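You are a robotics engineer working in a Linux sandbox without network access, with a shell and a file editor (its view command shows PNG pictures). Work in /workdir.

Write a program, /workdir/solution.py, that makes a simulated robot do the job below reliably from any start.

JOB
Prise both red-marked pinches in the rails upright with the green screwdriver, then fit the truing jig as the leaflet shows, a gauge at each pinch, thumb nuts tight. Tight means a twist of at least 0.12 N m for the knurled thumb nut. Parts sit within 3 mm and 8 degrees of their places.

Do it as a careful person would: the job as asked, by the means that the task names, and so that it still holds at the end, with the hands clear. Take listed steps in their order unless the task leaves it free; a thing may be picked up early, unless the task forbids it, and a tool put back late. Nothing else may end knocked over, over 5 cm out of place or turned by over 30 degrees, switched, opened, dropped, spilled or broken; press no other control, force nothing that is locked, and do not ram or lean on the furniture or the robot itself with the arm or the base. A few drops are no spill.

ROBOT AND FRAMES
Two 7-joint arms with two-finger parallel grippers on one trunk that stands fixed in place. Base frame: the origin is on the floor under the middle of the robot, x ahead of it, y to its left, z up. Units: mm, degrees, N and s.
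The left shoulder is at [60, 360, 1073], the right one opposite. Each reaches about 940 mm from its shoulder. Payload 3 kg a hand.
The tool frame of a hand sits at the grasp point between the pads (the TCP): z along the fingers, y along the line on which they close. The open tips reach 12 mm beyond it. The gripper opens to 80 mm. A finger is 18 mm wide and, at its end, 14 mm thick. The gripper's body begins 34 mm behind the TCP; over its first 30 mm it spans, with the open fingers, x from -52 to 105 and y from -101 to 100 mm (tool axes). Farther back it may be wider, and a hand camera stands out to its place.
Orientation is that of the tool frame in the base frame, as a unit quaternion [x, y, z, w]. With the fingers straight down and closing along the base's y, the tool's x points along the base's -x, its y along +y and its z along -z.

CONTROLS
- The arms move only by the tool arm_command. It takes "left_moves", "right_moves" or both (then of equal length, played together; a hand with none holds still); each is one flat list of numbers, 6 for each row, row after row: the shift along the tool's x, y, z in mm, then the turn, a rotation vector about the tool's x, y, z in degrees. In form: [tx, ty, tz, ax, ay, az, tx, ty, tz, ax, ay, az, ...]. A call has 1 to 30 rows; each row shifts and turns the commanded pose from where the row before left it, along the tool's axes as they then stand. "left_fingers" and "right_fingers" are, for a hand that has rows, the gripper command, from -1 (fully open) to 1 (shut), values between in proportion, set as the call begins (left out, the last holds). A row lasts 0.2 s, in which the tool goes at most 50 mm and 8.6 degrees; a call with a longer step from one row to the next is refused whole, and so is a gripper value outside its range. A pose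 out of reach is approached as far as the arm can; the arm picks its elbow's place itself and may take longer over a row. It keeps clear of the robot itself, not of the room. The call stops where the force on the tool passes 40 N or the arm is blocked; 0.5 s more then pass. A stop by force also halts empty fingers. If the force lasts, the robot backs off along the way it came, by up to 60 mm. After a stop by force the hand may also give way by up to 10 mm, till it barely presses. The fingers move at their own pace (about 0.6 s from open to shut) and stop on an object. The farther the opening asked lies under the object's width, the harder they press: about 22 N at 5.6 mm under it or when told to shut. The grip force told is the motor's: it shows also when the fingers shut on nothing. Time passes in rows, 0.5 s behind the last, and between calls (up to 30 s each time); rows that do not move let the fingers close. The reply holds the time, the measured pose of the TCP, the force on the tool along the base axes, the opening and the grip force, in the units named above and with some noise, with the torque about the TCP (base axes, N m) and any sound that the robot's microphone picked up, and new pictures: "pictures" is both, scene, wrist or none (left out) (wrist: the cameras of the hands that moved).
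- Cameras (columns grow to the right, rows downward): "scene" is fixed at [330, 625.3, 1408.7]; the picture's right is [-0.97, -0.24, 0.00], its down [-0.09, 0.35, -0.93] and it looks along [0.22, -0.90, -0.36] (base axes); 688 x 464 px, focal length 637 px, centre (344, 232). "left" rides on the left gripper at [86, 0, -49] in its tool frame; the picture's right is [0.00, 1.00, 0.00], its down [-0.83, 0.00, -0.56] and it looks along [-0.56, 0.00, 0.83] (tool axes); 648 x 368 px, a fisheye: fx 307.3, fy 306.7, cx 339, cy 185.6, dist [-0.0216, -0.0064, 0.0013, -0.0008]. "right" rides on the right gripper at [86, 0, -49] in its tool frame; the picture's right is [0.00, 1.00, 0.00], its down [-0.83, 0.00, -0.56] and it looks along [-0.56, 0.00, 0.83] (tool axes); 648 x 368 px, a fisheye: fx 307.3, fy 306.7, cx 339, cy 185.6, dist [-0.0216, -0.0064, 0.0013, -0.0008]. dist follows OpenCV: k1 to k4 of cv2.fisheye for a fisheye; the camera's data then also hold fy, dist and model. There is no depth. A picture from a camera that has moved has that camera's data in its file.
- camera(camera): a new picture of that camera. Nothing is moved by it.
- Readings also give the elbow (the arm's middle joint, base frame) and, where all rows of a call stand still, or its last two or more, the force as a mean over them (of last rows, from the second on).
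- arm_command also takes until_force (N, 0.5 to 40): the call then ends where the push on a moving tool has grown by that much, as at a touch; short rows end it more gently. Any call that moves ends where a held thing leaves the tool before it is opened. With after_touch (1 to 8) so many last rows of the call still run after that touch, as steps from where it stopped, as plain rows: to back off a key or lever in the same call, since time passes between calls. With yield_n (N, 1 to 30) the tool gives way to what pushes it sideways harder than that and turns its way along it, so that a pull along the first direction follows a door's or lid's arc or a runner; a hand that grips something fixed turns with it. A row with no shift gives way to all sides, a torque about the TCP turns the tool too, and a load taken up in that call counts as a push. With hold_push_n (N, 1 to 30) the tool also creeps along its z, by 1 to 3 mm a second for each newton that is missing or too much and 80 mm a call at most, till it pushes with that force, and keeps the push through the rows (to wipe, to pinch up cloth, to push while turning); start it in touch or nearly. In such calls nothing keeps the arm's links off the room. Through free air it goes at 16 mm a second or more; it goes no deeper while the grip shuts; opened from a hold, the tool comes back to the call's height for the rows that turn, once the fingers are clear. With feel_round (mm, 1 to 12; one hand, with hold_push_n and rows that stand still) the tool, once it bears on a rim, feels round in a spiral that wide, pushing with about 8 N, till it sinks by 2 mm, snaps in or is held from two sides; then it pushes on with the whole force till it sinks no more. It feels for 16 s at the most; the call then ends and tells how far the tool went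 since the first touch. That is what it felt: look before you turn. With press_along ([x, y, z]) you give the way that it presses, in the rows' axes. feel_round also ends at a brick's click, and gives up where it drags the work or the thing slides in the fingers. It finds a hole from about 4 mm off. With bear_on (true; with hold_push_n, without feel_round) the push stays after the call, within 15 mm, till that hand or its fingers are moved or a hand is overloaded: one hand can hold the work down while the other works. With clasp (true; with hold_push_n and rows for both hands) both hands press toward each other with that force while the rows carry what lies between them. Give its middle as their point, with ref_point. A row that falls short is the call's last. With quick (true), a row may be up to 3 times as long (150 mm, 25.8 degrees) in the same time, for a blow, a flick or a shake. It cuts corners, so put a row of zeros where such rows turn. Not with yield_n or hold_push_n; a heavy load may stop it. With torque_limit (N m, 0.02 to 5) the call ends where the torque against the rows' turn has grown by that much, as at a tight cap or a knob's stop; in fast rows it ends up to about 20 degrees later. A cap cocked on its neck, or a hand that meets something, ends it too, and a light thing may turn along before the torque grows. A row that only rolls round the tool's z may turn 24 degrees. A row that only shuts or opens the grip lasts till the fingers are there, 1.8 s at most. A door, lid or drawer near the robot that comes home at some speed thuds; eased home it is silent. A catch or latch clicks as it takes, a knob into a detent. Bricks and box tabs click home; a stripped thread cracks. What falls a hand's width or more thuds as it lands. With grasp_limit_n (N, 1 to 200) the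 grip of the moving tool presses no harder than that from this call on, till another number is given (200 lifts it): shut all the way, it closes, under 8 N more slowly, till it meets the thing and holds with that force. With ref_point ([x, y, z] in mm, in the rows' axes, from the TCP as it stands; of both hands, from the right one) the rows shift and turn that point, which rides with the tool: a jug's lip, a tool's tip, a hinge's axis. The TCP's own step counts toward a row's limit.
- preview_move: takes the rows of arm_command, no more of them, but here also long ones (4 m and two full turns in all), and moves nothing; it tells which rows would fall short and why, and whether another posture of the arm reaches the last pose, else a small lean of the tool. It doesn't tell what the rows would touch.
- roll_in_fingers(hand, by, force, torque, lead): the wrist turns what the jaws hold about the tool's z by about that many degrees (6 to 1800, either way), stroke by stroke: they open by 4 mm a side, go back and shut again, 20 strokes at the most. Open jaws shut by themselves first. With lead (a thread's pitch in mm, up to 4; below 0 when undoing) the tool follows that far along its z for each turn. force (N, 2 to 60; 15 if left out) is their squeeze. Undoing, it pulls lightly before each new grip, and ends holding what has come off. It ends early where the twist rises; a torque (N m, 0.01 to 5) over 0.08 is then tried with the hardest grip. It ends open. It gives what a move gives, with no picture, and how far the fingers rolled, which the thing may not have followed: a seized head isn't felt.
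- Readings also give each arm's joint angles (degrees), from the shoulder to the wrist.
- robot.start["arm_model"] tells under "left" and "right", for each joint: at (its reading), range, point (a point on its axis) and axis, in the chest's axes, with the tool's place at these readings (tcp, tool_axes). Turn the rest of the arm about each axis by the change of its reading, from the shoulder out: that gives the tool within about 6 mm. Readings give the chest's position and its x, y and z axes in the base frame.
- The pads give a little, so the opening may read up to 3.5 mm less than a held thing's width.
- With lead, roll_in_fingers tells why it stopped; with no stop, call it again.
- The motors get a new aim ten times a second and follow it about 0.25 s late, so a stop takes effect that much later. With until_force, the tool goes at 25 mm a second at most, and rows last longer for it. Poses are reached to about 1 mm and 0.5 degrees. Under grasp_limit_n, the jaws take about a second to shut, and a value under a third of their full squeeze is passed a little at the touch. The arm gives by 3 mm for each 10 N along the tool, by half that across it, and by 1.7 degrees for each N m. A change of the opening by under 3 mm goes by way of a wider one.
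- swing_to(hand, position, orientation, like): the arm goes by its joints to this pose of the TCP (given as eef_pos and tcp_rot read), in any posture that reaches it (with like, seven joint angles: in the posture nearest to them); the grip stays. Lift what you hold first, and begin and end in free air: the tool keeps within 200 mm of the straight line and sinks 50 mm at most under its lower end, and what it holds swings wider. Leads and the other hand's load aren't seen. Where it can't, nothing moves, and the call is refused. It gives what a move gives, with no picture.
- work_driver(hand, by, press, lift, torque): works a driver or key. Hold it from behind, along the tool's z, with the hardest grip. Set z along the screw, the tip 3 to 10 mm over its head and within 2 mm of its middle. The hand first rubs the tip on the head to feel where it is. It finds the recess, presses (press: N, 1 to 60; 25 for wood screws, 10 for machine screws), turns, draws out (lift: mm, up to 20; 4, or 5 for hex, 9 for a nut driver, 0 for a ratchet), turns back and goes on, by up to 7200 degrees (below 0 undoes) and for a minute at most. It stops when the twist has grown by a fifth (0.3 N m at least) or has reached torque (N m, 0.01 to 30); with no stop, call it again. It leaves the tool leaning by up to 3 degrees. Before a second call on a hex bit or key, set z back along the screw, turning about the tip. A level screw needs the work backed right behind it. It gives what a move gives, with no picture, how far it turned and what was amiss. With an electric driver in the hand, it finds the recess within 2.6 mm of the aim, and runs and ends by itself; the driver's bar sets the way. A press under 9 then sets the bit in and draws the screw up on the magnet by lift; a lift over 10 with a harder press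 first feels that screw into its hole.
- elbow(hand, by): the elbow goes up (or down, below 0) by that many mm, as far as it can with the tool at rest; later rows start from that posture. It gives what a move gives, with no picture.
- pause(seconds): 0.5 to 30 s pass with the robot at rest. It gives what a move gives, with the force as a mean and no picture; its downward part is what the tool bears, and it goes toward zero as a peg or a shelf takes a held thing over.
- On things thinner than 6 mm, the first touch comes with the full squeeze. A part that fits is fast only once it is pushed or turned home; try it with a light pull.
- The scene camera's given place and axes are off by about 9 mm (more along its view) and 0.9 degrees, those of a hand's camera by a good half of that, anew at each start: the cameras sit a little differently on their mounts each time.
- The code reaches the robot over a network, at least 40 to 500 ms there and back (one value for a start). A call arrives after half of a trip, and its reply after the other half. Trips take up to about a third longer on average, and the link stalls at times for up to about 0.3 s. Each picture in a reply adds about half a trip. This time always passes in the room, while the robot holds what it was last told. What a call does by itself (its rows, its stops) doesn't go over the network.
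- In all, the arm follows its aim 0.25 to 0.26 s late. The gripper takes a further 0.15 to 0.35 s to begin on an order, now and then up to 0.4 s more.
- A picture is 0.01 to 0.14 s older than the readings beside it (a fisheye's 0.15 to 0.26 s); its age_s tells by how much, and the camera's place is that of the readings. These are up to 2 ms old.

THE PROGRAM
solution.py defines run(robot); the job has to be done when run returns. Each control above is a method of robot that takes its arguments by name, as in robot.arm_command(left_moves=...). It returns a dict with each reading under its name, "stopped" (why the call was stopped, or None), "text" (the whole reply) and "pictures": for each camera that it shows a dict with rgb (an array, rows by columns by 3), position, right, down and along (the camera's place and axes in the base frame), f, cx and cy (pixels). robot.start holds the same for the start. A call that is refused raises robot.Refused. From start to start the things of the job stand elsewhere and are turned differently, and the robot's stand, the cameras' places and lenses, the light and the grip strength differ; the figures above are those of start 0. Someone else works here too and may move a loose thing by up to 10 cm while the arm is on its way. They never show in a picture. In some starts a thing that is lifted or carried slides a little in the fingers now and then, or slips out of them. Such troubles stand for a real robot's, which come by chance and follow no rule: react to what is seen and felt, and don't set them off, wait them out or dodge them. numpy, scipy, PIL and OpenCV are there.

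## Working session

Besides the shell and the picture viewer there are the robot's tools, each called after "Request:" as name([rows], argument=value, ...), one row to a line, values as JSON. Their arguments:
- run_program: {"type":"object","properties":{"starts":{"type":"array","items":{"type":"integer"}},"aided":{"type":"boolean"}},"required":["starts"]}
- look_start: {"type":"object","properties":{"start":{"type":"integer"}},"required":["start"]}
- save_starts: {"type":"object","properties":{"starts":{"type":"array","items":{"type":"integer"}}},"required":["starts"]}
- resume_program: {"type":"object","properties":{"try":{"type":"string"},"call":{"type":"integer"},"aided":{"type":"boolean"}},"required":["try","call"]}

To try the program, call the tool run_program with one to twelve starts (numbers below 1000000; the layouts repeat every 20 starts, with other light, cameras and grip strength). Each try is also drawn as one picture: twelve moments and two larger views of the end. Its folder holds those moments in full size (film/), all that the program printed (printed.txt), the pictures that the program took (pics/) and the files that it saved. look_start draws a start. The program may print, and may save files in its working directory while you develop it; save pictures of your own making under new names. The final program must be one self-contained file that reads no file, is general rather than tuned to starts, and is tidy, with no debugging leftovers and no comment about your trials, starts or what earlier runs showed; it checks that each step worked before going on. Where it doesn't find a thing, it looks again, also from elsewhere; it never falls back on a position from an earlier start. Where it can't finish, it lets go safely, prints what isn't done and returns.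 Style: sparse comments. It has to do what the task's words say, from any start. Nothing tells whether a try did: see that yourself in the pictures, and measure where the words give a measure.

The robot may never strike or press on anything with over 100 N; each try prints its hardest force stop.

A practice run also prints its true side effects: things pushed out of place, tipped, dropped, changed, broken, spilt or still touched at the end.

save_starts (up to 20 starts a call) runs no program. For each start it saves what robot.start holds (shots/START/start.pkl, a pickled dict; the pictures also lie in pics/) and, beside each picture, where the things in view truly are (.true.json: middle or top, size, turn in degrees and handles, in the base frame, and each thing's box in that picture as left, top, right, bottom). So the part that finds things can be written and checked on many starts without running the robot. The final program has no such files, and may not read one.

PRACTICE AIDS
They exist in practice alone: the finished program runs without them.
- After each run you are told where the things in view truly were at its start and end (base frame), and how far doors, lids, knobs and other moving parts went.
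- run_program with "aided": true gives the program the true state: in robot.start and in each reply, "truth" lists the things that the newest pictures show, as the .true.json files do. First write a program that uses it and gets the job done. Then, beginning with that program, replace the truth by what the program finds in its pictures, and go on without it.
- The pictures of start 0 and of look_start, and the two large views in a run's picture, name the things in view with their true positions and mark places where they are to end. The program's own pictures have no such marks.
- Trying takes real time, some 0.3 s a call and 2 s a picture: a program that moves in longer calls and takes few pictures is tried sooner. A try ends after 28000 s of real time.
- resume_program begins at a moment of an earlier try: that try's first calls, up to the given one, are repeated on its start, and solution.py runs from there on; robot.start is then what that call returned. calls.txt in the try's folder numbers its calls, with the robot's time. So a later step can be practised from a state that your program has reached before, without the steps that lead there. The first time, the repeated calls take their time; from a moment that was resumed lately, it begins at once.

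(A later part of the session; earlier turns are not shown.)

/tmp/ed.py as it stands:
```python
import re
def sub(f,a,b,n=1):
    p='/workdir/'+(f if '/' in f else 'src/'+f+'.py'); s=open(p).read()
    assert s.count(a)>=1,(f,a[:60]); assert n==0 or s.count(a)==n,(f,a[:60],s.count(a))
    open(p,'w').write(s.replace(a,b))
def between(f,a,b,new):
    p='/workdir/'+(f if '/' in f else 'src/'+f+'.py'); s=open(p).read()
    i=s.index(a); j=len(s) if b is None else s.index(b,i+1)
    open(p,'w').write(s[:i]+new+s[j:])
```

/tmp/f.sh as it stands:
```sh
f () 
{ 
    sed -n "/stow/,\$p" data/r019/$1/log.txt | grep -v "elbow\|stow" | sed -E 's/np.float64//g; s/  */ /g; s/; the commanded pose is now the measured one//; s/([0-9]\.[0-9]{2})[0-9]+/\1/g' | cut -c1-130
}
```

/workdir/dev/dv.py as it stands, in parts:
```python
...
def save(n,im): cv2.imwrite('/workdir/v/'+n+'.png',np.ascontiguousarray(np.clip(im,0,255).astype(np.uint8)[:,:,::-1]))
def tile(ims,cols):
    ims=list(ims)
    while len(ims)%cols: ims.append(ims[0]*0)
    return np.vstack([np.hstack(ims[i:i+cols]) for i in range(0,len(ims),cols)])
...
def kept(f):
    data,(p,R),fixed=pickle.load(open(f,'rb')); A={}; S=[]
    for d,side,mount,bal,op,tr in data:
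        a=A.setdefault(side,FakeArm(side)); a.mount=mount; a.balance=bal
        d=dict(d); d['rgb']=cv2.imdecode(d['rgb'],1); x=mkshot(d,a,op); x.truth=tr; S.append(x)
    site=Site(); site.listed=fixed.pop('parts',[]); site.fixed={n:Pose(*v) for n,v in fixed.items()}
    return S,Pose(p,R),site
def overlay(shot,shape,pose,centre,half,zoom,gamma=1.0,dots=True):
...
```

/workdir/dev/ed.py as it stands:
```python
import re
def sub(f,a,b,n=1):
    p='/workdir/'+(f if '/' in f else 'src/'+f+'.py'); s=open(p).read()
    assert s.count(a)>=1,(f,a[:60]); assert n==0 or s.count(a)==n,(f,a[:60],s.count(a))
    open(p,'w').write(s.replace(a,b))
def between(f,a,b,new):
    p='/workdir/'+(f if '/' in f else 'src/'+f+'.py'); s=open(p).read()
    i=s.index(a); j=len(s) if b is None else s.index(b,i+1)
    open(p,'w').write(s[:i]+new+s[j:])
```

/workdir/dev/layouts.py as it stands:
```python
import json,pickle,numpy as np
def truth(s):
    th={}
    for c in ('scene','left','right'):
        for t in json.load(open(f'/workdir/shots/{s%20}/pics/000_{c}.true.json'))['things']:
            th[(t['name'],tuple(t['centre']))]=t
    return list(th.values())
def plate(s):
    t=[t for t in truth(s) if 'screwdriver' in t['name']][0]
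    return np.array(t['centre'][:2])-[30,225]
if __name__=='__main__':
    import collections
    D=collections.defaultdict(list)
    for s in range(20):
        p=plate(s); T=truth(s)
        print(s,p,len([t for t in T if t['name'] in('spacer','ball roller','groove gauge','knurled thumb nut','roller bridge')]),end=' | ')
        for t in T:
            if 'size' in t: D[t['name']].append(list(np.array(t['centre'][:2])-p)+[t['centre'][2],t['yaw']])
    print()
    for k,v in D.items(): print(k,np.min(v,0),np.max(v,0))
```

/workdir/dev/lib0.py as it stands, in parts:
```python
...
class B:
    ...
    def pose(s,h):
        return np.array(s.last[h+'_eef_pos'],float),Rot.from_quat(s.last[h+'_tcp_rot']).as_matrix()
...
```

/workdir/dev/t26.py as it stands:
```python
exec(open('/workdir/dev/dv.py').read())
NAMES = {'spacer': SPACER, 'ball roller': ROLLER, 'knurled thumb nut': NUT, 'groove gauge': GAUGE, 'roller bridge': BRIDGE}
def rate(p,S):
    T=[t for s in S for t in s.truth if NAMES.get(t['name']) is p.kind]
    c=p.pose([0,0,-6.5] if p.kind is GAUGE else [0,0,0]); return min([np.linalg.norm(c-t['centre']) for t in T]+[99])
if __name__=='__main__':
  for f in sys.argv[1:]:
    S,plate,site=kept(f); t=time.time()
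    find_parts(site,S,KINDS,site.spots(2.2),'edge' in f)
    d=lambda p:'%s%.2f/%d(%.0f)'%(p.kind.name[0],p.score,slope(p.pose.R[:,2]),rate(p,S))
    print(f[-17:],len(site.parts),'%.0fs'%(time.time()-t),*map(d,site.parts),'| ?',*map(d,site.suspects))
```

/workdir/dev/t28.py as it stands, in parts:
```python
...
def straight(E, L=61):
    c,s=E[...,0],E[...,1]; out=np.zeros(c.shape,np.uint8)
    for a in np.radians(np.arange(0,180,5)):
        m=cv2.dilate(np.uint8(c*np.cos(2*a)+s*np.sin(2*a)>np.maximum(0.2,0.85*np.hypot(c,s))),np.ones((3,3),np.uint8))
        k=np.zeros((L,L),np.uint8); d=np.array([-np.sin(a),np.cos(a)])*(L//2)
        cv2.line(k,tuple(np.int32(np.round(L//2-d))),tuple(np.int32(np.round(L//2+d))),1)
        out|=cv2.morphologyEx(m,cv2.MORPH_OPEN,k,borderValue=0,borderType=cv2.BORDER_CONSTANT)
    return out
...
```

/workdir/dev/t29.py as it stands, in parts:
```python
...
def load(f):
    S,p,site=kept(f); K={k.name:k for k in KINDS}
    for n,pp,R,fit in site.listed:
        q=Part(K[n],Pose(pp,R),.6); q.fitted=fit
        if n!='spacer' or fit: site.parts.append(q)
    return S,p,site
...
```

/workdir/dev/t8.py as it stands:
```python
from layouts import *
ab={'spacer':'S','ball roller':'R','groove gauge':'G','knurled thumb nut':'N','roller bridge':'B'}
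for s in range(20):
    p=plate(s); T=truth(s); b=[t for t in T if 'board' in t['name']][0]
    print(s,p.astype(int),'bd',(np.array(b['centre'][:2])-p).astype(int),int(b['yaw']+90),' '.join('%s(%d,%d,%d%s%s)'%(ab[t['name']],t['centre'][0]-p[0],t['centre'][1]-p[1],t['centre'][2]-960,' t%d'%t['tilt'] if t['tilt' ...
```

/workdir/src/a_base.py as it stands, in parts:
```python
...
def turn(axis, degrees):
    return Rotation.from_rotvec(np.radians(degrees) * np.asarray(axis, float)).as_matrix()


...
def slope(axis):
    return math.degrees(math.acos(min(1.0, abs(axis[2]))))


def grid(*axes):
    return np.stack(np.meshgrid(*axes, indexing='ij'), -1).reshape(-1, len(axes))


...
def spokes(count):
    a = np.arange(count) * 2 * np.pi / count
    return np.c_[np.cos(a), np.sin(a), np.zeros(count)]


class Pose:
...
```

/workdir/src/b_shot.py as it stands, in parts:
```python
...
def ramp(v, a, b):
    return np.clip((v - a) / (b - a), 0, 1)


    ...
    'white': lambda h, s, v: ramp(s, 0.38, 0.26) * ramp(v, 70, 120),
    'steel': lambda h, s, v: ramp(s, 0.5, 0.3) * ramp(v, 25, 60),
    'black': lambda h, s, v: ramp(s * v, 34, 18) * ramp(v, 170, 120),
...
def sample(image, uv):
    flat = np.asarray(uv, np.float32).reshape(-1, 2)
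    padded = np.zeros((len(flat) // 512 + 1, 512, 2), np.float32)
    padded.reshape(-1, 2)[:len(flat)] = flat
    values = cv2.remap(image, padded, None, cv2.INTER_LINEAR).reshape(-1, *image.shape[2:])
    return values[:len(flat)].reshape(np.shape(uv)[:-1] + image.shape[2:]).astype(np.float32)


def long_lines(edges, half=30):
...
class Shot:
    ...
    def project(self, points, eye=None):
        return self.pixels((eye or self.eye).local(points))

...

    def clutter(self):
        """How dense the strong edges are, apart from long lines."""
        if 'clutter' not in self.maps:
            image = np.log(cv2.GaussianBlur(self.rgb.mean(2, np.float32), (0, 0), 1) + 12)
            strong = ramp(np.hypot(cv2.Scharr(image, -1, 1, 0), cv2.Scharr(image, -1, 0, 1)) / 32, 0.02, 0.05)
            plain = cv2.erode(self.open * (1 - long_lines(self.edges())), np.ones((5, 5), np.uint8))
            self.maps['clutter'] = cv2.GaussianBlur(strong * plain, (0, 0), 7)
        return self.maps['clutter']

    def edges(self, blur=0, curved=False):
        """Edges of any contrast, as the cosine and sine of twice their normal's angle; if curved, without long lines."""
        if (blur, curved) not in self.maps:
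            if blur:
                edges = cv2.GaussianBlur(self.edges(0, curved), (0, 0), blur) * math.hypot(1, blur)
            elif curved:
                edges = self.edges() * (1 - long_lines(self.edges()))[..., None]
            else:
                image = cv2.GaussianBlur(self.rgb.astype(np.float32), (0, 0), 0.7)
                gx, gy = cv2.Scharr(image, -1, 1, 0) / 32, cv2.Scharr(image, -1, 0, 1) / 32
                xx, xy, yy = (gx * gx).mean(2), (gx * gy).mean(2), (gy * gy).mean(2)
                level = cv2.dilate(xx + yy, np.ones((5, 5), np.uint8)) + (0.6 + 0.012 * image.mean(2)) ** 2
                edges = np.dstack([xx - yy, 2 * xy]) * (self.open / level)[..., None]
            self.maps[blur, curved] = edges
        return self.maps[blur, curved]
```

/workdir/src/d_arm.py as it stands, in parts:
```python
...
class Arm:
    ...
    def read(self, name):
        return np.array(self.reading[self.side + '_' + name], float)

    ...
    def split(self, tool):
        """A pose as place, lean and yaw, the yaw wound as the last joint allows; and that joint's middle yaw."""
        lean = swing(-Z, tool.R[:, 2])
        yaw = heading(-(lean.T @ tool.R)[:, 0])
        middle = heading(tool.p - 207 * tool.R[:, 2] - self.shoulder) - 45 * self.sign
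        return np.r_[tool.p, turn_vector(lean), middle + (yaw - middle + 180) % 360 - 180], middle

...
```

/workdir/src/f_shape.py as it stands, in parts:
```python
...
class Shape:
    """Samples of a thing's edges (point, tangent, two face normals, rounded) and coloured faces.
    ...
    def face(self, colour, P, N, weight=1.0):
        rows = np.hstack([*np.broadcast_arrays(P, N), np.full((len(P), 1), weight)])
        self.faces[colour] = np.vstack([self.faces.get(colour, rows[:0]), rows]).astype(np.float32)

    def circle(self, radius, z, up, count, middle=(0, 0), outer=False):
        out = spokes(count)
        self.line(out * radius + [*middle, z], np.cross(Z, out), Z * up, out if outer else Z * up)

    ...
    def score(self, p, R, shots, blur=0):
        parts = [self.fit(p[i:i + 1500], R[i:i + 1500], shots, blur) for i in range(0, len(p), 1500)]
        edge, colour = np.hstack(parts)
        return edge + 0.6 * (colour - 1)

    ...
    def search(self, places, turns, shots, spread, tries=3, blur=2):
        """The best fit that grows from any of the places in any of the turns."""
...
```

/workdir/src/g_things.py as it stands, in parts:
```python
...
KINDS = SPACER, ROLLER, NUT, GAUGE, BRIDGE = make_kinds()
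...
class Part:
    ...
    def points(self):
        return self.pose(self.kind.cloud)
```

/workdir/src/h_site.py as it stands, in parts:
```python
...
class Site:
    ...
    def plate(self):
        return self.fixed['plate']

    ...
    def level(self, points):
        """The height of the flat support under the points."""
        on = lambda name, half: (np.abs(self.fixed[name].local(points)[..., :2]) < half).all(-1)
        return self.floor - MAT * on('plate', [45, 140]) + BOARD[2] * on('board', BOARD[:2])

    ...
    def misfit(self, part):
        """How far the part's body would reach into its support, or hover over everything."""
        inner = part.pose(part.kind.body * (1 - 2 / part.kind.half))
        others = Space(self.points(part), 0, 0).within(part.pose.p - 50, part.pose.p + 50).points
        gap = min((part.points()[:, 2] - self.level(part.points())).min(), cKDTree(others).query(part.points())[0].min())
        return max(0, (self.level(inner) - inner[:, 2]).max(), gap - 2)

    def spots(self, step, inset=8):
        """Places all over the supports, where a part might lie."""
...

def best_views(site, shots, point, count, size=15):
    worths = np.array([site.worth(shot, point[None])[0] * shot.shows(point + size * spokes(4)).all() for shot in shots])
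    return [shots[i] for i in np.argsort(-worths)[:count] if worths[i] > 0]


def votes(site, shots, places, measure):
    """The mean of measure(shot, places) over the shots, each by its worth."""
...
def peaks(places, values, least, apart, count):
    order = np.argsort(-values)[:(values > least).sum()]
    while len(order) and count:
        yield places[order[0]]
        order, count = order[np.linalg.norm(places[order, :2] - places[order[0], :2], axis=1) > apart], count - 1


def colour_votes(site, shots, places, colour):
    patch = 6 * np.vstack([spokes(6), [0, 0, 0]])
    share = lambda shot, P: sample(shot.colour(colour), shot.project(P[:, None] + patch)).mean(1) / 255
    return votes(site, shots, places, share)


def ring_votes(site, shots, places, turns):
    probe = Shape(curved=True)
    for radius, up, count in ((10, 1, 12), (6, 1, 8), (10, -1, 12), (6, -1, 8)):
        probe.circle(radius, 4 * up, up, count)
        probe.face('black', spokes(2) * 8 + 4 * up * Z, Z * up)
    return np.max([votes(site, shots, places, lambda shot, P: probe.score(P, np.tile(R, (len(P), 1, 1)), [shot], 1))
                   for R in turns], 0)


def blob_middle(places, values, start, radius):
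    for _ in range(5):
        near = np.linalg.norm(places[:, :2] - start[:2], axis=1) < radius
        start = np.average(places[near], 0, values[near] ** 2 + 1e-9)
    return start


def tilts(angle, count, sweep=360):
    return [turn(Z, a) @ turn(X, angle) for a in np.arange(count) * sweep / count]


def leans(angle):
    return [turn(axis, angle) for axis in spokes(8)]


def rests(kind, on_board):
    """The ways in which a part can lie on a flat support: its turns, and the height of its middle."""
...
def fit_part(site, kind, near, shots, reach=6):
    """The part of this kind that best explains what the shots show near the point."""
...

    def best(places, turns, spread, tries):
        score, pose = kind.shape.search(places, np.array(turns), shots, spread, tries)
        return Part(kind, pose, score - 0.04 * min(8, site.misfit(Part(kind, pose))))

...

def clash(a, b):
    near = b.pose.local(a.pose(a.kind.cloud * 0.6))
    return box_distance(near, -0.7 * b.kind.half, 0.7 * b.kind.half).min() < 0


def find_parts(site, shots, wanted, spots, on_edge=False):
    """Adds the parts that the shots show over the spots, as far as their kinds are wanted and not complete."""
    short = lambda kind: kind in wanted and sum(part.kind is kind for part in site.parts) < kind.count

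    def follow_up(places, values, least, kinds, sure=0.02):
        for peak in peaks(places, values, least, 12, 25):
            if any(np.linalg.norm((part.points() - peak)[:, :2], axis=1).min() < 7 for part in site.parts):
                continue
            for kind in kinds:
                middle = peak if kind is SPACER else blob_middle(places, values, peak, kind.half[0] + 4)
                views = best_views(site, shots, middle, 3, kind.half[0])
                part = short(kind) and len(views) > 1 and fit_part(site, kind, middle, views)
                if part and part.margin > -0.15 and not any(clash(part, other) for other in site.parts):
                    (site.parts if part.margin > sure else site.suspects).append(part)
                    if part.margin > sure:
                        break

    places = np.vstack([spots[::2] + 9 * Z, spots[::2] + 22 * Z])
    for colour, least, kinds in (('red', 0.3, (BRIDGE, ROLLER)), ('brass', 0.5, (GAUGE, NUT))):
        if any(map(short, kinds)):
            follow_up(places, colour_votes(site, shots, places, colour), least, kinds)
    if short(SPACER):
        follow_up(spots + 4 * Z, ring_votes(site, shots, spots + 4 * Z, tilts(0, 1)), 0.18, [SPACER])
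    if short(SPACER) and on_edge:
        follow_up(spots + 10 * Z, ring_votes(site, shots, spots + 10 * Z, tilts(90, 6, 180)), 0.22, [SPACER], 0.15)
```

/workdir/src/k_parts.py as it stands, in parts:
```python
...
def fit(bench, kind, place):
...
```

```bash
cd /workdir; ls data/r019/72 data/r019/78 data/r019/77 data/r019/74 data/r019/79; . /tmp/f.sh; f 72 | tail -30; python3 dev/t8.py 2>/dev/null | cut -c1-220 | head -30
```

```text
data/r019/72:
driver002.pkl
driver003.pkl
log.txt
search004.pkl
search005.pkl
survey001.pkl

data/r019/74:
driver001.pkl
driver002.pkl
forget003.pkl
log.txt
search004.pkl

data/r019/77:
driver001.pkl
driver002.pkl
forget004.pkl
forget006.pkl
forget010.pkl
log.txt
search003.pkl
search005.pkl
search007.pkl
search008.pkl
search009.pkl
search011.pkl
search012.pkl
search013.pkl
search014.pkl

data/r019/78:
driver002.pkl
driver003.pkl
driver004.pkl
forget008.pkl
forget009.pkl
forget011.pkl
forget012.pkl
forget013.pkl
forget014.pkl
forget023.pkl
forget025.pkl
forget026.pkl
forget028.pkl
forget029.pkl
forget030.pkl
forget032.pkl
forget033.pkl
forget035.pkl
forget036.pkl
forget037.pkl
forget038.pkl
forget041.pkl
forget043.pkl
forget044.pkl
forget045.pkl
forget046.pkl
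forget048.pkl
forget050.pkl
forget051.pkl
forget052.pkl
forget053.pkl
forget055.pkl
forget056.pkl
forget057.pkl
forget058.pkl
forget060.pkl
load005.pkl
load006.pkl
log.txt
search007.pkl
search010.pkl
search015.pkl
search024.pkl
search027.pkl
search031.pkl
search034.pkl
search039.pkl
search042.pkl
search047.pkl
search049.pkl
search054.pkl
search059.pkl
site016.pkl
site017.pkl
site018.pkl
site019.pkl
site020.pkl
site021.pkl
site022.pkl
site040.pkl
survey001.pkl

data/r019/79:
driver002.pkl
driver003.pkl
driver004.pkl
driver005.pkl
driver006.pkl
driver007.pkl
forget014.pkl
load008.pkl
load009.pkl
load010.pkl
load011.pkl
load012.pkl
load013.pkl
log.txt
search015.pkl
search016.pkl
survey001.pkl
 503 picked -1.0 15.6 [0.6 0. 7.3]
 505 load 0.1 [ 0. 0. -0.] TRUE[ 0.4 0.5 -0.1] t0
 514 down -0.2 of 13.0 [-0.1 0.1]
 524 sits gauge 0.52 [-0. 0. -0.8] 1.8 TRUE[-0.1 0.3 0.7] t0
 530 inspect spacer right [-126.7 -119.8 -8. ] 0 0.58 TRUE[-0.2 0.2 -0.1] t0
 530 grasp right 0.7 [0. 0. 0. 0.] [0. 0. 9.5] 31.94 True
 536 hover 0.52 [-0.2 0.3 0. ]
 546 picked 0.0 18.0 [0.2 0. 9.5]
 549 load 0.14 [0.5 0. 0. ] TRUE[-0.4 0.4 -0.2] t0
 555 down 17.8 of 47.0 [0.1 0.2]
 563 feel 0.4 [0.6 0.7]
 573 sits spacer 0.36 [0.5 0.2 0.6] 0.8 TRUE[-0.3 0.1 -0.7] t0
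 580 inspect spacer right [ -67.5 -280.2 11. ] 0 0.61 TRUE[ 0.4 -0.5 -0.1] t0
 580 grasp right 0.8 [ 0. 0. 0. 45.] [ 0. -0. 9.5] 31.97 True
 587 hover 0.6 [0.1 0. 0. ]
 598 picked 0.3 18.2 [0.3 0. 9.8]
 601 load 0.2 [ 1.1 -0. -0. ] TRUE[ 0.2 -0.1 0. ] t0
 611 down 25.5 of 47.0 [ 0.1 -0.1]
 618 feel -0.2 [0.7 0.3]
 628 sits spacer 0.44 [0.4 0.1 0.1] 4.0 TRUE[-0.2 0.2 -0.2] t0
 634 inspect roller right [-62.3 -74.4 -6.5] 0 0.6 TRUE[ 0.4 -0.3 -0.6] t0
 634 grasp right 2.3 [ 0. 0. 0. 15.] [-5. -0. 8.7] 46.96 True
 641 hover 0.57 [-0. 0.4 0. ]
 653 picked -1.0 34.0 [-5.5 0. 7.7]
 656 load 0.42 [ 0.1 -0. -0. ] TRUE[ 0.4 0.4 -0.4] t0
 666 down -0.1 of 39.0 [0.8 0.1]
 676 sits roller 0.37 [ 0.6 -0. 0. ] 1.4 TRUE[-0.5 0.3 -0.6] t0
 778 search roller 1000 25 [] 
 879 search roller 1000 25 [] 
 886 end: real 1180 s, cpu 109 s, 125 pictures
0 [590   0] bd [ -22 -238] 0 R(-26,-50,19 t5) R(-38,-149,13 t29) G(40,-203,19 y-90) G(40,-273,19 y-90) N(-120,-235,11 t90) N(-43,-338,7) B(-90,1,4 y147) S(-83,-335,4) S(32,-327,4) S(34,-61,16) S(-98,-183,23)
1 [540   0] bd [ -37 -245] 1 R(-138,-287,20 t18) R(47,-334,10 t17) G(24,-209,19 y-89) G(25,-279,19 y-89) N(8,-155,11 t90) N(-15,-280,26) B(-99,111,4 y169) S(-81,-58,4 t180) S(-93,-7,4) S(-79,-124,4) S(-111,-335,4 t180)
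2 [ 590 -100] bd [ -34 -262] 1 R(31,70,17) R(-88,34,5) G(27,-226,19 y-89) G(100,-322,13 y-43) N(-28,-257,26) N(-12,-297,26) B(-83,129,4 y-121) S(-81,-64,4) S(64,-28,4) S(-129,-126,4) S(8,-339,4)
3 [440   0] bd [ -22 -238] 0 R(-65,103,5) R(27,39,19 t5) G(40,-203,19 y-90) G(23,-324,13 y-14) N(-64,-144,7) N(-37,-319,7) B(-35,244,4 y5) S(-125,142,4) S(-101,23,4) S(74,-199,4) S(-117,-314,4)
4 [540   0] bd [ -37 -245] 1 R(-114,125,5) R(-92,-14,5) G(24,-209,19 y-89) G(25,-279,19 y-89) N(26,-135,19) N(-15,-280,26) B(-77,219,4 y161) S(40,-322,4 t180) S(127,-292,4) S(-65,-96,4) S(-125,-117,4)
5 [590   0] bd [ -22 -238] 0 R(-118,-123,5) R(-135,-319,12 t26) G(40,-203,19 y-90) G(96,-328,13 y-111) N(-20,-174,26) N(0,-341,7) B(-71,237,4 y100) S(-129,-183,4) S(81,-85,4 t180) S(118,-267,4) S(-46,-337,4)
6 [440   0] bd [ -22 -238] 0 R(60,-100,12 t23) R(59,-41,12 t23) G(40,-203,19 y-90) G(151,-302,13 y89) N(0,-203,26) N(91,-337,7) B(-63,227,4 y-54) S(-72,156,4) S(-60,-141,4) S(-92,-342,4) S(83,-263,4)
7 [490 -50] bd [ -36 -259] -3 R(-71,24,5) R(122,-293,5) G(72,-140,13 y108) G(25,-297,19 y-93) N(-59,-82,11 t90) N(-77,-290,26) B(-74,234,4 y6) S(-112,-26,4) S(-88,-173,4) S(22,85,16) S(-125,-332,4)
8 [540   0] bd [ -22 -238] 0 R(-82,41,5) R(63,-143,5) G(76,-216,13 y95) G(40,-273,19 y-90) N(-19,-119,21 t9) N(-38,-297,26) B(-116,205,4 y-31) S(-132,-106,4) S(-31,13,16) S(26,-26,16) S(105,-280,4)
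9 [540   0] bd [ -22 -238] 0 R(-117,52,5) R(-110,-93,5) G(40,-203,19 y-90) G(195,-276,13 y-166) N(-23,-157,7) N(14,-326,7) B(-81,104,4 y105) S(63,-156,4 t180) S(-30,46,16) S(-123,-157,4) S(73,-76,4)
10 [540   0] bd [ -14 -238] -3 R(-69,-110,5) R(57,-86,12 t26) G(50,-206,19 y-93) G(46,-276,19 y-93) N(-23,-232,26) N(10,-319,7) B(-95,-11,4 y-170) S(-111,-205,4) S(113,-266,4) S(25,-27,16) S(70,-332,4 t180)
11 [540 -50] bd [ -22 -238] 0 R(-110,62,5) R(114,-300,5) G(40,-203,19 y-90) G(40,-273,19 y-90) N(-116,-186,11 t90) N(-71,-333,11 t90) B(-87,113,4 y122) S(-34,-102,16) S(-31,73,16) S(31,-92,16) S(-118,-145,4)
12 [540   0] bd [ -33 -229] -1 R(-129,-225,17 t90) R(-62,-75,5) G(30,-195,19 y-91) G(114,-270,13 y104) N(-17,-149,17 t23) N(10,-342,12 t34) B(-106,65,4 y-13) S(118,-329,4) S(44,-332,4 t180) S(-67,-280,23) S(-127,-120,4)
13 [ 540 -100] bd [ -22 -238] 0 R(84,-270,5) R(40,20,17) G(66,-127,13 y-81) G(40,-273,19 y-90) N(-24,-155,7) N(-62,-272,26) B(-53,197,4 y-4) S(-20,-103,18 t9) S(-131,32,4) S(-90,18,4) S(-75,-324,4)
14 [490   0] bd [ -22 -238] 0 R(-116,-113,5) R(-125,-221,10 t18) G(76,-154,8 t90 y125) G(72,-326,13 y-56) N(-40,-174,26) N(12,-335,7) B(-117,121,4 y6) S(74,-13,4) S(112,-275,4) S(-31,-92,16) S(17,15,18 t11)
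15 [490 -50] bd [ -31 -247] -6 R(-62,-133,11 t21) R(-124,-29,5) G(64,-135,13 y52) G(154,-265,13 y-24) N(-51,-246,26) N(-13,-284,26) B(-60,213,4 y19) S(78,-261,4) S(-67,-82,4) S(-123,-98,4) S(-102,26,4)
16 [540   0] bd [ -22 -238] 0 R(41,-133,17) R(-104,-105,5) G(40,-203,19 y-90) G(94,-321,13 y-121) N(7,-246,26) N(24,-328,7) B(-64,284,4 y-77) S(59,-264,23) S(-125,-206,4) S(23,64,16) S(-17,-153,4)
17 [440   0] bd [ -22 -238] 0 R(-81,-331,5) R(-53,-84,14 t31) G(160,-271,13 y-4) G(103,-312,13 y-73) N(31,-125,19) N(22,-333,7) B(-59,172,4 y-83) S(-85,65,4) S(46,-258,23) S(18,43,18 t10) S(19,-16,18 t9)
18 [440 -50] bd [ -22 -238] 0 R(-84,118,5) R(0,-334,5) G(56,-144,13 y70) G(84,-329,13 y-22) N(-41,-248,26) N(0,-273,26) B(-52,266,4 y27) S(140,-278,4) S(-30,-61,16) S(87,-234,9 t90) S(-119,-137,4)
19 [490 -50] bd [ -22 -238] 0 R(-9,-146,18 t114) R(-105,-68,5) G(40,-203,19 y-90) G(40,-332,13 y-67) N(-43,-249,26) N(-124,-294,7 t180) B(-81,207,4 y8) S(74,-190,4) S(-65,-62,4 t180) S(106,-288,4) S(-25,-21,16)
```

```bash
cd /workdir; cat > dev/t32.py <<'E'
exec(open('/workdir/dev/t29.py').read().split('if __name__')[0])
true=np.array([411,-225,977.]); ims=[]
for f in ['72/survey001','72/search004','72/search005']:
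    S,p,site=load('data/r019/%s.pkl'%f)
    V=best_views(site,S,true,3,10); q=fit_part(site,ROLLER,true,V)
    print(f,round(q.score,2),round(slope(q.pose.R[:,2])),q.pose.p-true,q.pose.R[:,2],[np.round(ROLLER.shape.fit(q.pose.p[None],q.pose.R[None],[s]),2).ravel().tolist() for s in V],[t for s in V for t in s.truth if t['name']=='ball roller' and t['tilt']>60][:1])
    ims+=[overlay(s,ROLLER.shape,q.pose,true,40,3.5,0.8) for s in V]
save('a',tile(ims,3))
E
OMP_NUM_THREADS=1 python3 dev/t32.py
```

```text
72/survey001 0.02 90 [-0.16  0.17  0.59] [1.   0.04 0.  ] [[0.34, 0.58], [0.35, 0.36], [0.31, 0.48]] [{'name': 'ball roller', 'centre': [411.0, -225.0, 977.0], 'size': [35.0, 35.0, 11.0], 'yaw': 92.0, 'tilt': 90, 'foot_top_z': [952.0, 1002.0]}]
72/search004 0.3 90 [-0.11  0.28  0.59] [1.   0.05 0.  ] [[0.38, 0.86], [0.45, 0.59], [0.53, 0.85]] [{'name': 'ball roller', 'centre': [411.0, -225.0, 977.0], 'size': [35.0, 35.0, 11.0], 'yaw': 92.0, 'tilt': 90, 'foot_top_z': [952.0, 1002.0]}]
72/search005 0.19 90 [ 0.08 -0.42  0.59] [1.   0.07 0.  ] [[0.31, 0.7], [0.39, 0.93], [0.36, 0.38]] [{'name': 'ball roller', 'centre': [411.0, -225.0, 977.0], 'size': [35.0, 35.0, 11.0], 'yaw': 92.0, 'tilt': 90, 'foot_top_z': [952.0, 1002.0]}]
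```

View /workdir/v/a.png

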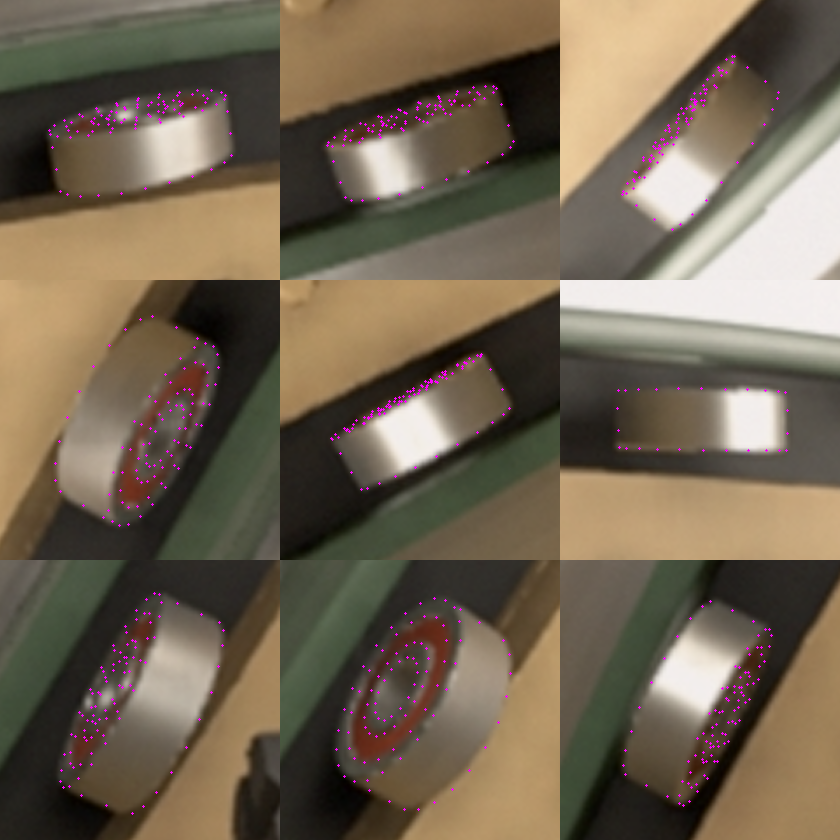

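```bash
cd /workdir; cat > /tmp/e.py <<'E'
exec(open('/workdir/dev/ed.py').read())
sub('b_shot',"'steel': lambda h, s, v: ramp(s, 0.5, 0.3) * ramp(v, 25, 60),","'steel': lambda h, s, v: ramp(s, 0.75, 0.55) * ramp(v, 25, 60),")
between('h_site','def ring_votes','def blob_middle','''def ring_votes(site, shots, places):
    ring = Shape(curved=True)
    for up, (radius, count) in itertools.product((1, -1), ((10, 12), (6, 8))):
        ring.circle(radius, 4 * up, up, count)
        ring.face('black', spokes(2) * 8 + 4 * up * Z, Z * up)
    return votes(site, shots, places, lambda shot, P: ring.score(P, np.tile(np.eye(3), (len(P), 1, 1)), [shot], 1))


def clutter_votes(site, shots, places):
    """How busy all the shots are where nothing is known to be."""
    known = site.points()
    free = cKDTree(known[known[:, 2] > site.level(known) + 0.5, :2]).query(places[:, :2])[0] > 4
    return free * votes(site, shots, places, lambda shot, P: np.log1p(100 * sample(shot.clutter(), shot.project(P))))


''')
between('h_site','def find_parts',None,'''def find_parts(site, shots, wanted, spots, thorough=False):
    """Adds the parts that the shots show over the spots, as far as their kinds are wanted and not complete."""
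    short = lambda kind: kind in wanted and sum(part.kind is kind for part in site.parts) < kind.count

    def follow_up(places, values, least, kinds, count=25, reach=6, sure=0.02):
        for peak in peaks(places, values, least, 2 * reach, count):
            if any(np.linalg.norm((part.points() - peak)[:, :2], axis=1).min() < 7 for part in site.parts):
                continue
            for kind in kinds:
                middle = peak if kind is SPACER else blob_middle(places, values, peak, kind.half[0] + 4)
                views = best_views(site, shots, middle, 3, kind.half[0])
                part = short(kind) and len(views) > 1 and fit_part(site, kind, middle, views, reach)
                if part and part.margin > -0.15 and not any(clash(part, other) for other in site.parts):
                    (site.parts if part.margin > sure else site.suspects).append(part)
                    if part.margin > sure:
                        break

    places = np.vstack([spots[::2] + 9 * Z, spots[::2] + 22 * Z])
    for colour, least, kinds in (('red', 0.3, (BRIDGE, ROLLER)), ('brass', 0.5, (GAUGE, NUT))):
        if any(map(short, kinds)):
            follow_up(places, colour_votes(site, shots, places, colour), least, kinds)
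    if short(SPACER):
        follow_up(spots + 4 * Z, ring_votes(site, shots, spots + 4 * Z), 0.18, [SPACER])
    if thorough and any(map(short, KINDS)):
        follow_up(spots + 11 * Z, clutter_votes(site, shots, spots + 11 * Z), 1.5, KINDS, 12, 9, 0.1)
''')
E
python3 /tmp/e.py; cat > dev/t33.py <<'E'
exec(open('/workdir/dev/t29.py').read().split('if __name__')[0])
exec(open('/workdir/dev/t26.py').read().split('if __name__')[0].split('\n',1)[1])
K={k.name[0]:k for k in KINDS}
for a in sys.argv[1:]:
    k,f=a.split(':'); S,p,site=load('data/%s.pkl'%f); t=time.time(); n=len(site.parts)
    if k!='s': site.parts=[q for q in site.parts if q.fitted or q.kind is not K[k]]+[Part(SPACER,Pose(pp,R),.6) for nn,pp,R,fit in site.listed if nn=='spacer' and not fit]; n=len(site.parts)
    find_parts(site,S,[K[k]],site.spots(2.2),True)
    d=lambda p:'%s%.2f/%d(%.0f)'%(p.kind.name[0],p.score,slope(p.pose.R[:,2]),rate(p,S))
    print(f,'%.0fs'%(time.time()-t),*map(d,site.parts[n:]),'| ?',*map(d,site.suspects),flush=True)
E
export OMP_NUM_THREADS=1; (python3 dev/t33.py r:r019/72/survey001 r:r019/72/search004 r:r019/72/search005 g:r019/77/search003 g:r019/77/search005 g:r019/77/search007 > /tmp/o1 2>&1 &  python3 dev/t33.py s:r019/78/survey001 s:r019/78/search007 s:r019/78/search010 s:r019/78/search015 >/tmp/o2 2>&1; wait); cat /tmp/o1 /tmp/o2; . /tmp/f.sh; f 77 | head -60 | tail -45
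```

```text
r019/72/survey001 13s r0.66/0(1) | ?
r019/72/search004 9s | ? r0.33/89(1) r0.33/89(1)
r019/72/search005 9s | ? r0.20/89(1)
r019/77/search003 9s | ? g0.10/0(7) g0.10/0(7) g0.10/0(7) g0.10/0(7) g0.10/0(7) g0.10/0(7) g0.10/0(7) g0.10/0(7)
r019/77/search005 4s g0.24/45(1) | ? g0.07/0(8) g0.07/0(8) g0.07/0(8)
r019/77/search007 12s | ? g0.14/46(1) g0.14/47(1)
r019/78/survey001 12s s0.57/0(0) s0.52/0(0) s0.50/0(0) | ? s0.23/89(17) s0.17/89(81)
r019/78/search007 4s | ? s0.17/89(99) s0.16/89(99) s0.25/87(99) s0.14/89(99) s0.16/89(97)
r019/78/search010 10s | ? s0.15/89(99) s0.21/0(12) s0.31/67(99)
r019/78/search015 4s s0.33/75(13) | ?
 352 inspect gauge right [ 159.7 -270.7 8. ] 0 0.38 TRUE[ 0.5 -0.3 -0.5] t0
 352 grasp right 6.6 [20. -1.4 0. 86. ] [-0. 0. 5.] 52.00 False
 363 hover 0.43 [0.2 0.4 0. ]
 372 picked -0.5 39.8 [ 0.5 -0. 4.9]
 381 set down [-96.8 -32. 7.7] 20 1 [ 0.4 -0.4 -0.3]
 393 inspect gauge right [-97.5 -30.9 8. ] 0 0.46 TRUE[-0.2 -0.2 -0.5] t0
 393 grasp right 1.4 [ 0. 0. 0. -0.2] [0. 0. 7.2] 28.0 True
 401 hover 0.59 [ 0.1 -0.2 0. ]
 409 picked -0.4 15.5 [ 0.1 -0. 7. ]
 413 load 0.05 [0.6 0. 0. ] TRUE[-0.1 -0.3 -0.2] t1
 419 down -0.3 of 13.0 [-0.2 -0.9]
 428 sits gauge 0.62 [-0.7 -0.3 -0.3] 2.1 TRUE[-0.3 -0.2 0.2] t0
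 435 inspect gauge right [ 103.3 -311.3 8. ] 0 0.41 TRUE[-0. -0.8 -0.5] t0
 435 grasp right 0.4 [ 0. 0. 0. 106.9] [0. 0. 7.2] 28.0 True
 440 hover 0.41 [-0.2 -0.3 0. ]
 449 picked 0.3 15.3 [0.6 0. 7.5]
 451 !! right stopped in row 7 (right hand): the held thing left the tool [ 513.2 -245.3 1093.5]
 451 lost it
 459 search gauge 0 3 [(array([ 44.2, -331.7, -5. ]), 0.08), (array([ 44.2, -331.7, -5. ]), 0.08), (array([ 44.2, -331.7, -5. ]), 
 473 inspect gauge right [ 42. -330.5 -0.7] 35 0.14 TRUE[-0.7 0.2 8.9] t132
 473 forget 
 492 search gauge 130 7 [(array([ 42.4, -331.5, -3.8]), 0.21)] 
 502 inspect gauge right [ 42.1 -330.7 -1. ] 35 0.15 TRUE[-0.9 0.4 9.3] t132
 502 forget 
 512 search gauge 0 3 [] 
 534 search gauge 130 6 [] 
 622 search gauge 1000 25 [(array([ 42.8, -330.2, -0.7]), 0.25)] 
 634 inspect gauge right [ 42. -330.4 -0.9] 47 0.26 TRUE[ 0.1 -0.4 -0.5] t132
 634 forget 
 645 search gauge 0 3 [(array([ 43. , -329.3, -5. ]), 0.1), (array([ 43. , -329.3, -5. ]), 0.1), (array([ 42.9, -329.3, -5. ]), 0.
 667 search gauge 130 6 [(array([ 43.6, -332.3, -5. ]), 0.05), (array([ 43.6, -332.3, -5. ]), 0.05), (array([ 43.6, -332.3, -5. ])
 760 search gauge 1000 25 [(array([ 43.2, -330.6, -2.2]), 0.18), (array([ 43.2, -330.6, -2.2]), 0.18), (array([ 43.2, -330.6, -2.2
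 856 search gauge 1000 25 [(array([ 42.3, -330.5, -1. ]), 0.17), (array([ 42.3, -330.4, -1.2]), 0.18), (array([ 42.3, -330.5, -1.1
 866 end: real 1309 s, cpu 162 s, 166 pictures
```

```bash
cd /workdir; cat > dev/t32.py <<'E'
exec(open('/workdir/dev/t29.py').read().split('if __name__')[0])
ims=[]
for f in ['78/survey001','78/search007','78/search010','78/search015']:
    S,p,site=load('data/r019/%s.pkl'%f)
    T=np.array([t['centre'] for s in S for t in s.truth if t['name']=='spacer']); tr=T[np.linalg.norm(T-true,axis=1).argmin()]
    P=site.spots(2.2)+11*Z; v=clutter_votes(site,S,P); pk=np.array(list(peaks(P,v,1.0,18,30))); i=np.linalg.norm(pk-true,axis=1).argmin()
    m=blob_middle(P,v,pk[i],14)
    print(f,tr,'rank',i,pk[i]-true,m-true,[round(float(v[(P==k).all(1)][0]),1) for k in pk])
    V=best_views(site,S,true,3,10)
    for c,r in ((true,6),(pk[i],9),(pk[i],12)):
        q=fit_part(site,SPACER,c,V,r); print('   ',round(q.score,2),round(slope(q.pose.R[:,2])),q.pose.p-true)
    ims+=[overlay(s,SPACER.shape,q.pose,true,35,3.5,0.6) for s in V]
save('a',tile(ims,4))
E
OMP_NUM_THREADS=1 python3 dev/t32.py
```

```text
78/survey001 [ 527. -284.  969.] rank 5 [ 1.18 -4.44  1.88] [ 0.45 -5.12  1.88] [4.2, 4.2, 4.1, 4.1, 4.0, 4.0, 4.0, 3.9, 3.9, 3.9, 3.8, 3.8, 3.7, 3.7, 3.7, 3.6, 3.6, 3.6, 3.6, 3.6, 3.6, 3.5, 3.5, 3.4, 3.4, 3.4, 3.4, 3.4, 3.4, 3.4]
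    0.31 90 [ 0.27 -0.38  0.88]
    0.23 90 [  3.92 -16.18   0.88]
    0.22 90 [  3.48 -15.55   0.88]
78/search007 [ 527. -284.  969.] rank 29 [-71.15 123.02  13.88] [-62.87 118.37  13.88] [3.7, 3.7, 3.6, 3.5, 3.4, 3.4, 3.4, 3.2, 3.2, 3.1, 3.1, 3.1, 3.1, 3.1, 3.1, 3.0, 3.0, 3.0, 3.0, 3.0, 3.0, 3.0, 2.9, 2.9, 2.9, 2.9, 2.8, 2.7, 2.7, 2.7]
    0.26 90 [ 6.75 -3.41  0.88]
    0.48 77 [-69.66 133.79   8.6 ]
    0.26 70 [-71.4  121.9    9.24]
78/search010 [ 527. -284.  969.] rank 4 [ 3.37 -2.25  1.88] [ 0.93 -4.51  1.88] [4.2, 4.1, 4.1, 4.1, 4.1, 3.9, 3.7, 3.7, 3.5, 3.4, 3.4, 3.4, 3.4, 3.4, 3.4, 3.4, 3.4, 3.4, 3.4, 3.4, 3.3, 3.3, 3.3, 3.3, 3.3, 3.2, 3.2, 3.2, 3.2, 3.2]
    0.26 90 [ 0.2  -0.34  0.88]
    0.21 0 [  4.21 -10.07  -5.12]
    0.21 0 [  4.21 -10.07  -5.12]
78/search015 [ 527. -284.  969.] rank 0 [ 1.18 -4.44  1.88] [ 1.42 -6.39  1.88] [4.1, 4.1, 4.1, 4.0, 4.0, 3.9, 3.5, 3.4, 3.4, 3.3, 3.3, 3.3, 3.3, 3.3, 3.3, 3.3, 3.2, 3.2, 3.2, 3.2, 3.2, 3.2, 3.2, 3.2, 3.1, 3.1, 3.1, 3.1, 3.1, 3.1]
    0.29 90 [ 0.4  -0.58  0.88]
    0.33 76 [  4.84 -11.79  -0.59]
    0.33 76 [  4.84 -11.79  -0.59]
```

View /workdir/v/a.png

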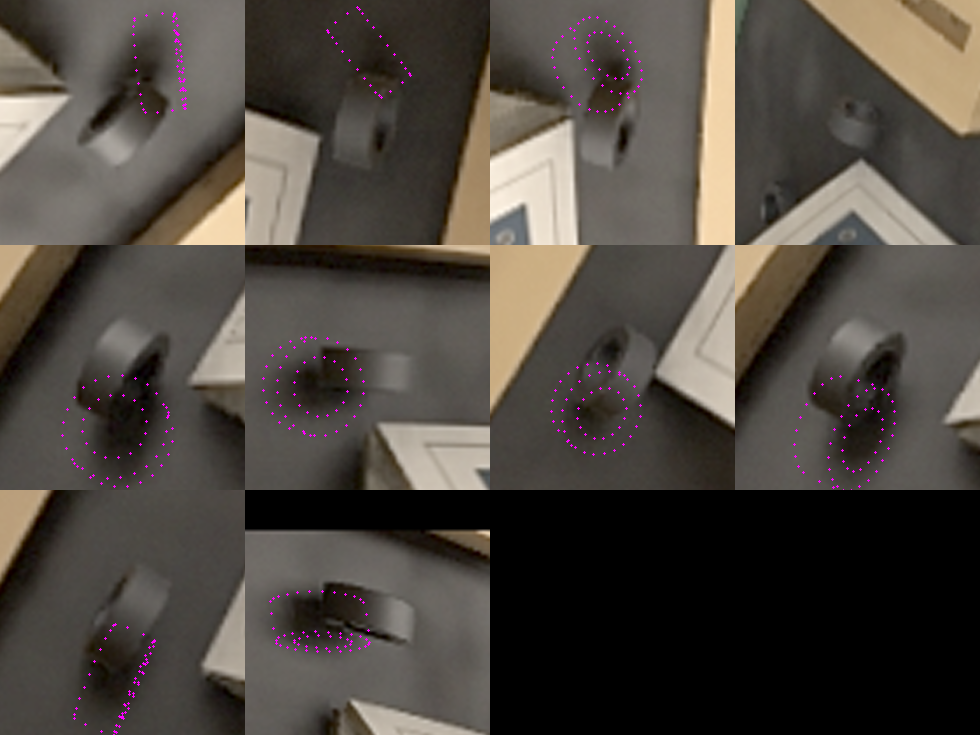

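```bash
cd /workdir; cat > /tmp/e.py <<'E'
exec(open('/workdir/dev/ed.py').read())
between('b_shot','    def clutter(self):','    def edges(',"""    def slopes(self, blur):
        image = np.log(cv2.GaussianBlur(self.rgb.mean(2, np.float32), (0, 0), blur) + 12)
        return np.hypot(cv2.Scharr(image, -1, 1, 0), cv2.Scharr(image, -1, 0, 1)) / 32

    def detail(self):
        \"\"\"Where the edges are neither soft, like a shadow's, nor long and straight.\"\"\"
        if 'detail' not in self.maps:
            sharp = ramp(cv2.dilate(self.slopes(0.7), np.ones((3, 3), np.uint8)) / (self.slopes(3) + 1e-4), S0, S1)
            self.maps['detail'] = sharp * self.open * (1 - long_lines(self.edges()))
        return self.maps['detail']

    def clutter(self):
        if 'clutter' not in self.maps:
            strong = ramp(self.slopes(1), 0.02, 0.05) * cv2.erode(self.detail(), np.ones((5, 5), np.uint8))
            self.maps['clutter'] = cv2.GaussianBlur(strong, (0, 0), 7)
        return self.maps['clutter']

""")
sub('b_shot',"edges = self.edges() * (1 - long_lines(self.edges()))[..., None]","edges = self.edges() * self.detail()[..., None]")
E
python3 /tmp/e.py; sed -i 's/^ims=\[\]/ims=[]; S0,S1=map(float,sys.argv[1:3])/; s/,\[round(float(v\[(P==k).all(1)\]\[0\]),1) for k in pk\]/,round(float(v[(P==pk[i]).all(1)][0]),1),round(v.max(),1)/' dev/t32.py; export OMP_NUM_THREADS=1; (python3 dev/t32.py 1.2 1.7 >/tmp/o1 & python3 dev/t32.py 1.4 2.0 > /tmp/o2; wait); cat /tmp/o1 /tmp/o2
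```

```text
78/survey001 [ 527. -284.  969.] rank 3 [-1.01 -0.05  1.88] [-0.73 -2.4   1.88] 3.3 3.9
    0.31 90 [ 0.27 -0.38  0.88]
    0.31 90 [ 0.26 -0.38  0.88]
    0.21 71 [ 2.63 -9.62 -2.77]
78/search007 [ 527. -284.  969.] rank 23 [-84.35  85.69   1.88] [-83.59  80.46   1.88] 2.2 3.0
    0.25 90 [ 6.76 -3.42  0.88]
    0.25 82 [-83.39  91.51  -0.91]
    0.25 82 [-83.39  91.51  -0.91]
78/search010 [ 527. -284.  969.] rank 0 [-1.01  2.15  1.88] [-0.34 -1.06  1.88] 3.3 3.3
    0.28 90 [ 0.31 -0.26  0.88]
    0.16 0 [  4.45 -10.49  -5.12]
    0.18 90 [  6.33 -11.9    0.88]
78/search015 [ 527. -284.  969.] rank 0 [1.18 2.15 1.88] [ 0.08 -1.6   1.88] 3.3 3.3
    0.29 90 [ 0.4  -0.57  0.88]
    0.29 90 [ 0.4  -0.57  0.88]
    0.29 90 [ 0.4  -0.57  0.88]
78/survey001 [ 527. -284.  969.] rank 3 [-1.01 -0.05  1.88] [-1.14 -1.97  1.88] 3.1 3.8
    0.31 90 [ 0.27 -0.42  0.88]
    0.31 90 [ 0.27 -0.41  0.88]
    0.31 90 [ 0.27 -0.41  0.88]
78/search007 [ 527. -284.  969.] rank 18 [-84.35  85.69   1.88] [-83.6   80.5    1.88] 2.1 2.8
    0.25 90 [ 6.78 -3.4   0.88]
    0.25 82 [-83.39  91.51  -0.91]
    0.25 82 [-83.39  91.51  -0.91]
78/search010 [ 527. -284.  969.] rank 1 [-1.01  2.15  1.88] [-1.19  0.88  1.88] 3.0 3.1
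    0.28 90 [ 0.26 -0.3   0.88]
    0.28 90 [ 0.35 -0.3   0.88]
    0.28 90 [ 0.35 -0.3   0.88]
78/search015 [ 527. -284.  969.] rank 0 [-1.01  4.35  1.88] [-1.01  0.83  1.88] 3.0 3.0
    0.29 90 [ 0.4  -0.58  0.88]
    0.29 90 [ 0.4  -0.57  0.88]
    0.29 90 [ 0.4  -0.59  0.88]
```

```bash
cd /workdir; cat > /tmp/e.py <<'E'
exec(open('/workdir/dev/ed.py').read())
sub('b_shot',"S0, S1","1.4, 2.0")
between('h_site',"    def best(places, turns","def clash",'''    def best(places, turns, spread, tries, blur=2):
        score, pose = kind.shape.search(places, np.array(turns), shots, spread, tries, blur)
        return Part(kind, pose, score - 0.04 * min(8, site.misfit(Part(kind, pose))))

    on_board = places[:, 2].max() > site.plate.p[2] + 1
    fits = [best(places + Z * height, turns, [1.5, 1.5, 0, 0, 0, 5], 2) for turns, height in rests(kind, on_board)]
    resting = max(fits, key=lambda part: part.score)
    raised = np.vstack([places + Z * (kind.half[2] + z) for z in (3, 8, 13, 18)])
    turns = tilts(20, 6) + tilts(40, 10) + tilts(65, 12) if kind.round else [R @ resting.pose.R for R in leans(25)]
    fits = [best(raised, [resting.pose.R] + turns, [1.5, 1.5, 2, 6, 6, 5], 3)]
    if not kind.round and -0.2 < max(resting.margin, fits[0].margin) < 0.12:
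        fits.append(best(raised[::2], ANY_TURN, [2, 2, 2, 7, 7, 7], 6, 3))
    leaning = max(fits, key=lambda part: part.score)
    return leaning if leaning.score > resting.score + (0.05 if kind.round else 0.12) else resting


''')
sub('h_site',"def best_views","""ANY_TURN = [turn(Z, a) @ turn(Y, b) @ turn(X, c)
            for a, b, c in grid(range(0, 180, 20), [-45, -22, 0, 22, 45, 90], range(0, 360, 24))]


def best_views""")
between('h_site',"    def follow_up","    places = np.vstack([spots[::2]",'''    tried = []

    def follow_up(places, values, least, kinds, count=25, sure=0.02):
        for peak, kind in itertools.product(peaks(places, values, least, 12, count), kinds):
            middle = peak if kind is SPACER else blob_middle(places, values, peak, kind.half[0] + 4)
            taken = any(np.linalg.norm((part.points() - peak)[:, :2], axis=1).min() < 7 for part in site.parts)
            if taken or not short(kind) or any(k is kind and np.hypot(*(p - middle)[:2]) < 4 for k, p in tried):
                continue
            tried.append((kind, middle))
            views = best_views(site, shots, middle, 3, kind.half[0])
            part = len(views) > 1 and fit_part(site, kind, middle, views)
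            if part and part.margin > -0.15 and not any(clash(part, other) for other in site.parts):
                (site.parts if part.margin > sure else site.suspects).append(part)

''')
sub('h_site',"    short = lambda kind: kind in wanted and sum(part.kind is kind for part in site.parts) < kind.count\n\n","    short = lambda kind: kind in wanted and sum(part.kind is kind for part in site.parts) < kind.count\n")
sub('h_site',"1.5, KINDS, 12, 9, 0.1)","1.5, KINDS, 12, 0.1)")
E
python3 /tmp/e.py; export OMP_NUM_THREADS=1; (python3 dev/t33.py r:r019/72/search004 r:r019/72/search005 g:r019/77/search003 g:r019/77/search005 g:r019/77/search007 g:r019/77/search011 g:r019/77/search013 > /tmp/o1 2>&1 &  python3 dev/t33.py s:r019/78/survey001 s:r019/78/search007 s:r019/78/search010 s:r019/78/search015 s:r019/78/search027 s:r019/78/search034 >/tmp/o2 2>&1; wait); cat /tmp/o1 /tmp/o2
cat > dev/t34.py <<'E'
exec(open('/workdir/dev/t29.py').read().split('if __name__')[0])
exec(open('/workdir/dev/t26.py').read().split('if __name__')[0].split('\n',1)[1])
K={k.name[0]:k for k in KINDS}
for f in sorted(glob.glob(sys.argv[2])):
    S,p,site=kept(f); t=time.time(); q=fit_part(site,K[sys.argv[1]],p.p,S); print('%.2f/%d(%.0f) %.0fs'%(q.score,np.degrees(np.arccos(q.pose.R[2,2])),rate(q,S),time.time()-t),end=' ',flush=True)
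print()
E
(python3 dev/t34.py g 'data/r019/77/forget*' > /tmp/o1 & python3 dev/t34.py s 'data/r019/78/forget*' >/tmp/o2; wait); cat /tmp/o1 /tmp/o2
```

```text
r019/72/search004 9s | ? r0.33/89(1)
r019/72/search005 9s | ?
r019/77/search003 10s | ?
r019/77/search005 4s g0.21/15(14) | ?
r019/77/search007 15s | ?
r019/77/search011 13s | ? g0.10/0(5) g0.10/0(5)
r019/77/search013 5s g0.24/47(1) | ?
r019/78/survey001 10s s0.55/0(0) s0.51/0(0) s0.50/0(0) | ? s0.31/89(1)
r019/78/search007 2s | ? s0.25/88(99)
r019/78/search010 7s s0.41/83(99) | ? s0.32/84(99) s0.28/89(1)
r019/78/search015 9s | ? s0.29/89(1) s0.29/62(99)
r019/78/search027 4s | ?
r019/78/search034 4s | ? s0.32/89(1) s0.26/82(99)
0.27/129(1) 4s 0.28/129(1) 4s 0.27/133(1) 4s 
0.03/89(99) 1s 0.03/0(99) 1s /workdir/dev/t34.py:5: RuntimeWarning: invalid value encountered in arccos
  S,p,site=kept(f); t=time.time(); q=fit_part(site,K[sys.argv[1]],p.p,S); print('%.2f/%d(%.0f) %.0fs'%(q.score,np.degrees(np.arccos(q.pose.R[2,2])),rate(q,S),time.time()-t),end=' ',flush=True)
Traceback (most recent call last):
  File "/workdir/dev/t34.py", line 5, in <module>
    S,p,site=kept(f); t=time.time(); q=fit_part(site,K[sys.argv[1]],p.p,S); print('%.2f/%d(%.0f) %.0fs'%(q.score,np.degrees(np.arccos(q.pose.R[2,2])),rate(q,S),time.time()-t),end=' ',flush=True)
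                                                                                  ~~~~~~~~~~~~~~~~~~~~~^~~~~~~~~~~~~~~~~~~~~~~~~~~~~~~~~~~~~~~~~~~~~~~~~~~~~~~~~~~~~~~~~~~~~~~
ValueError: cannot convert float NaN to integer
```

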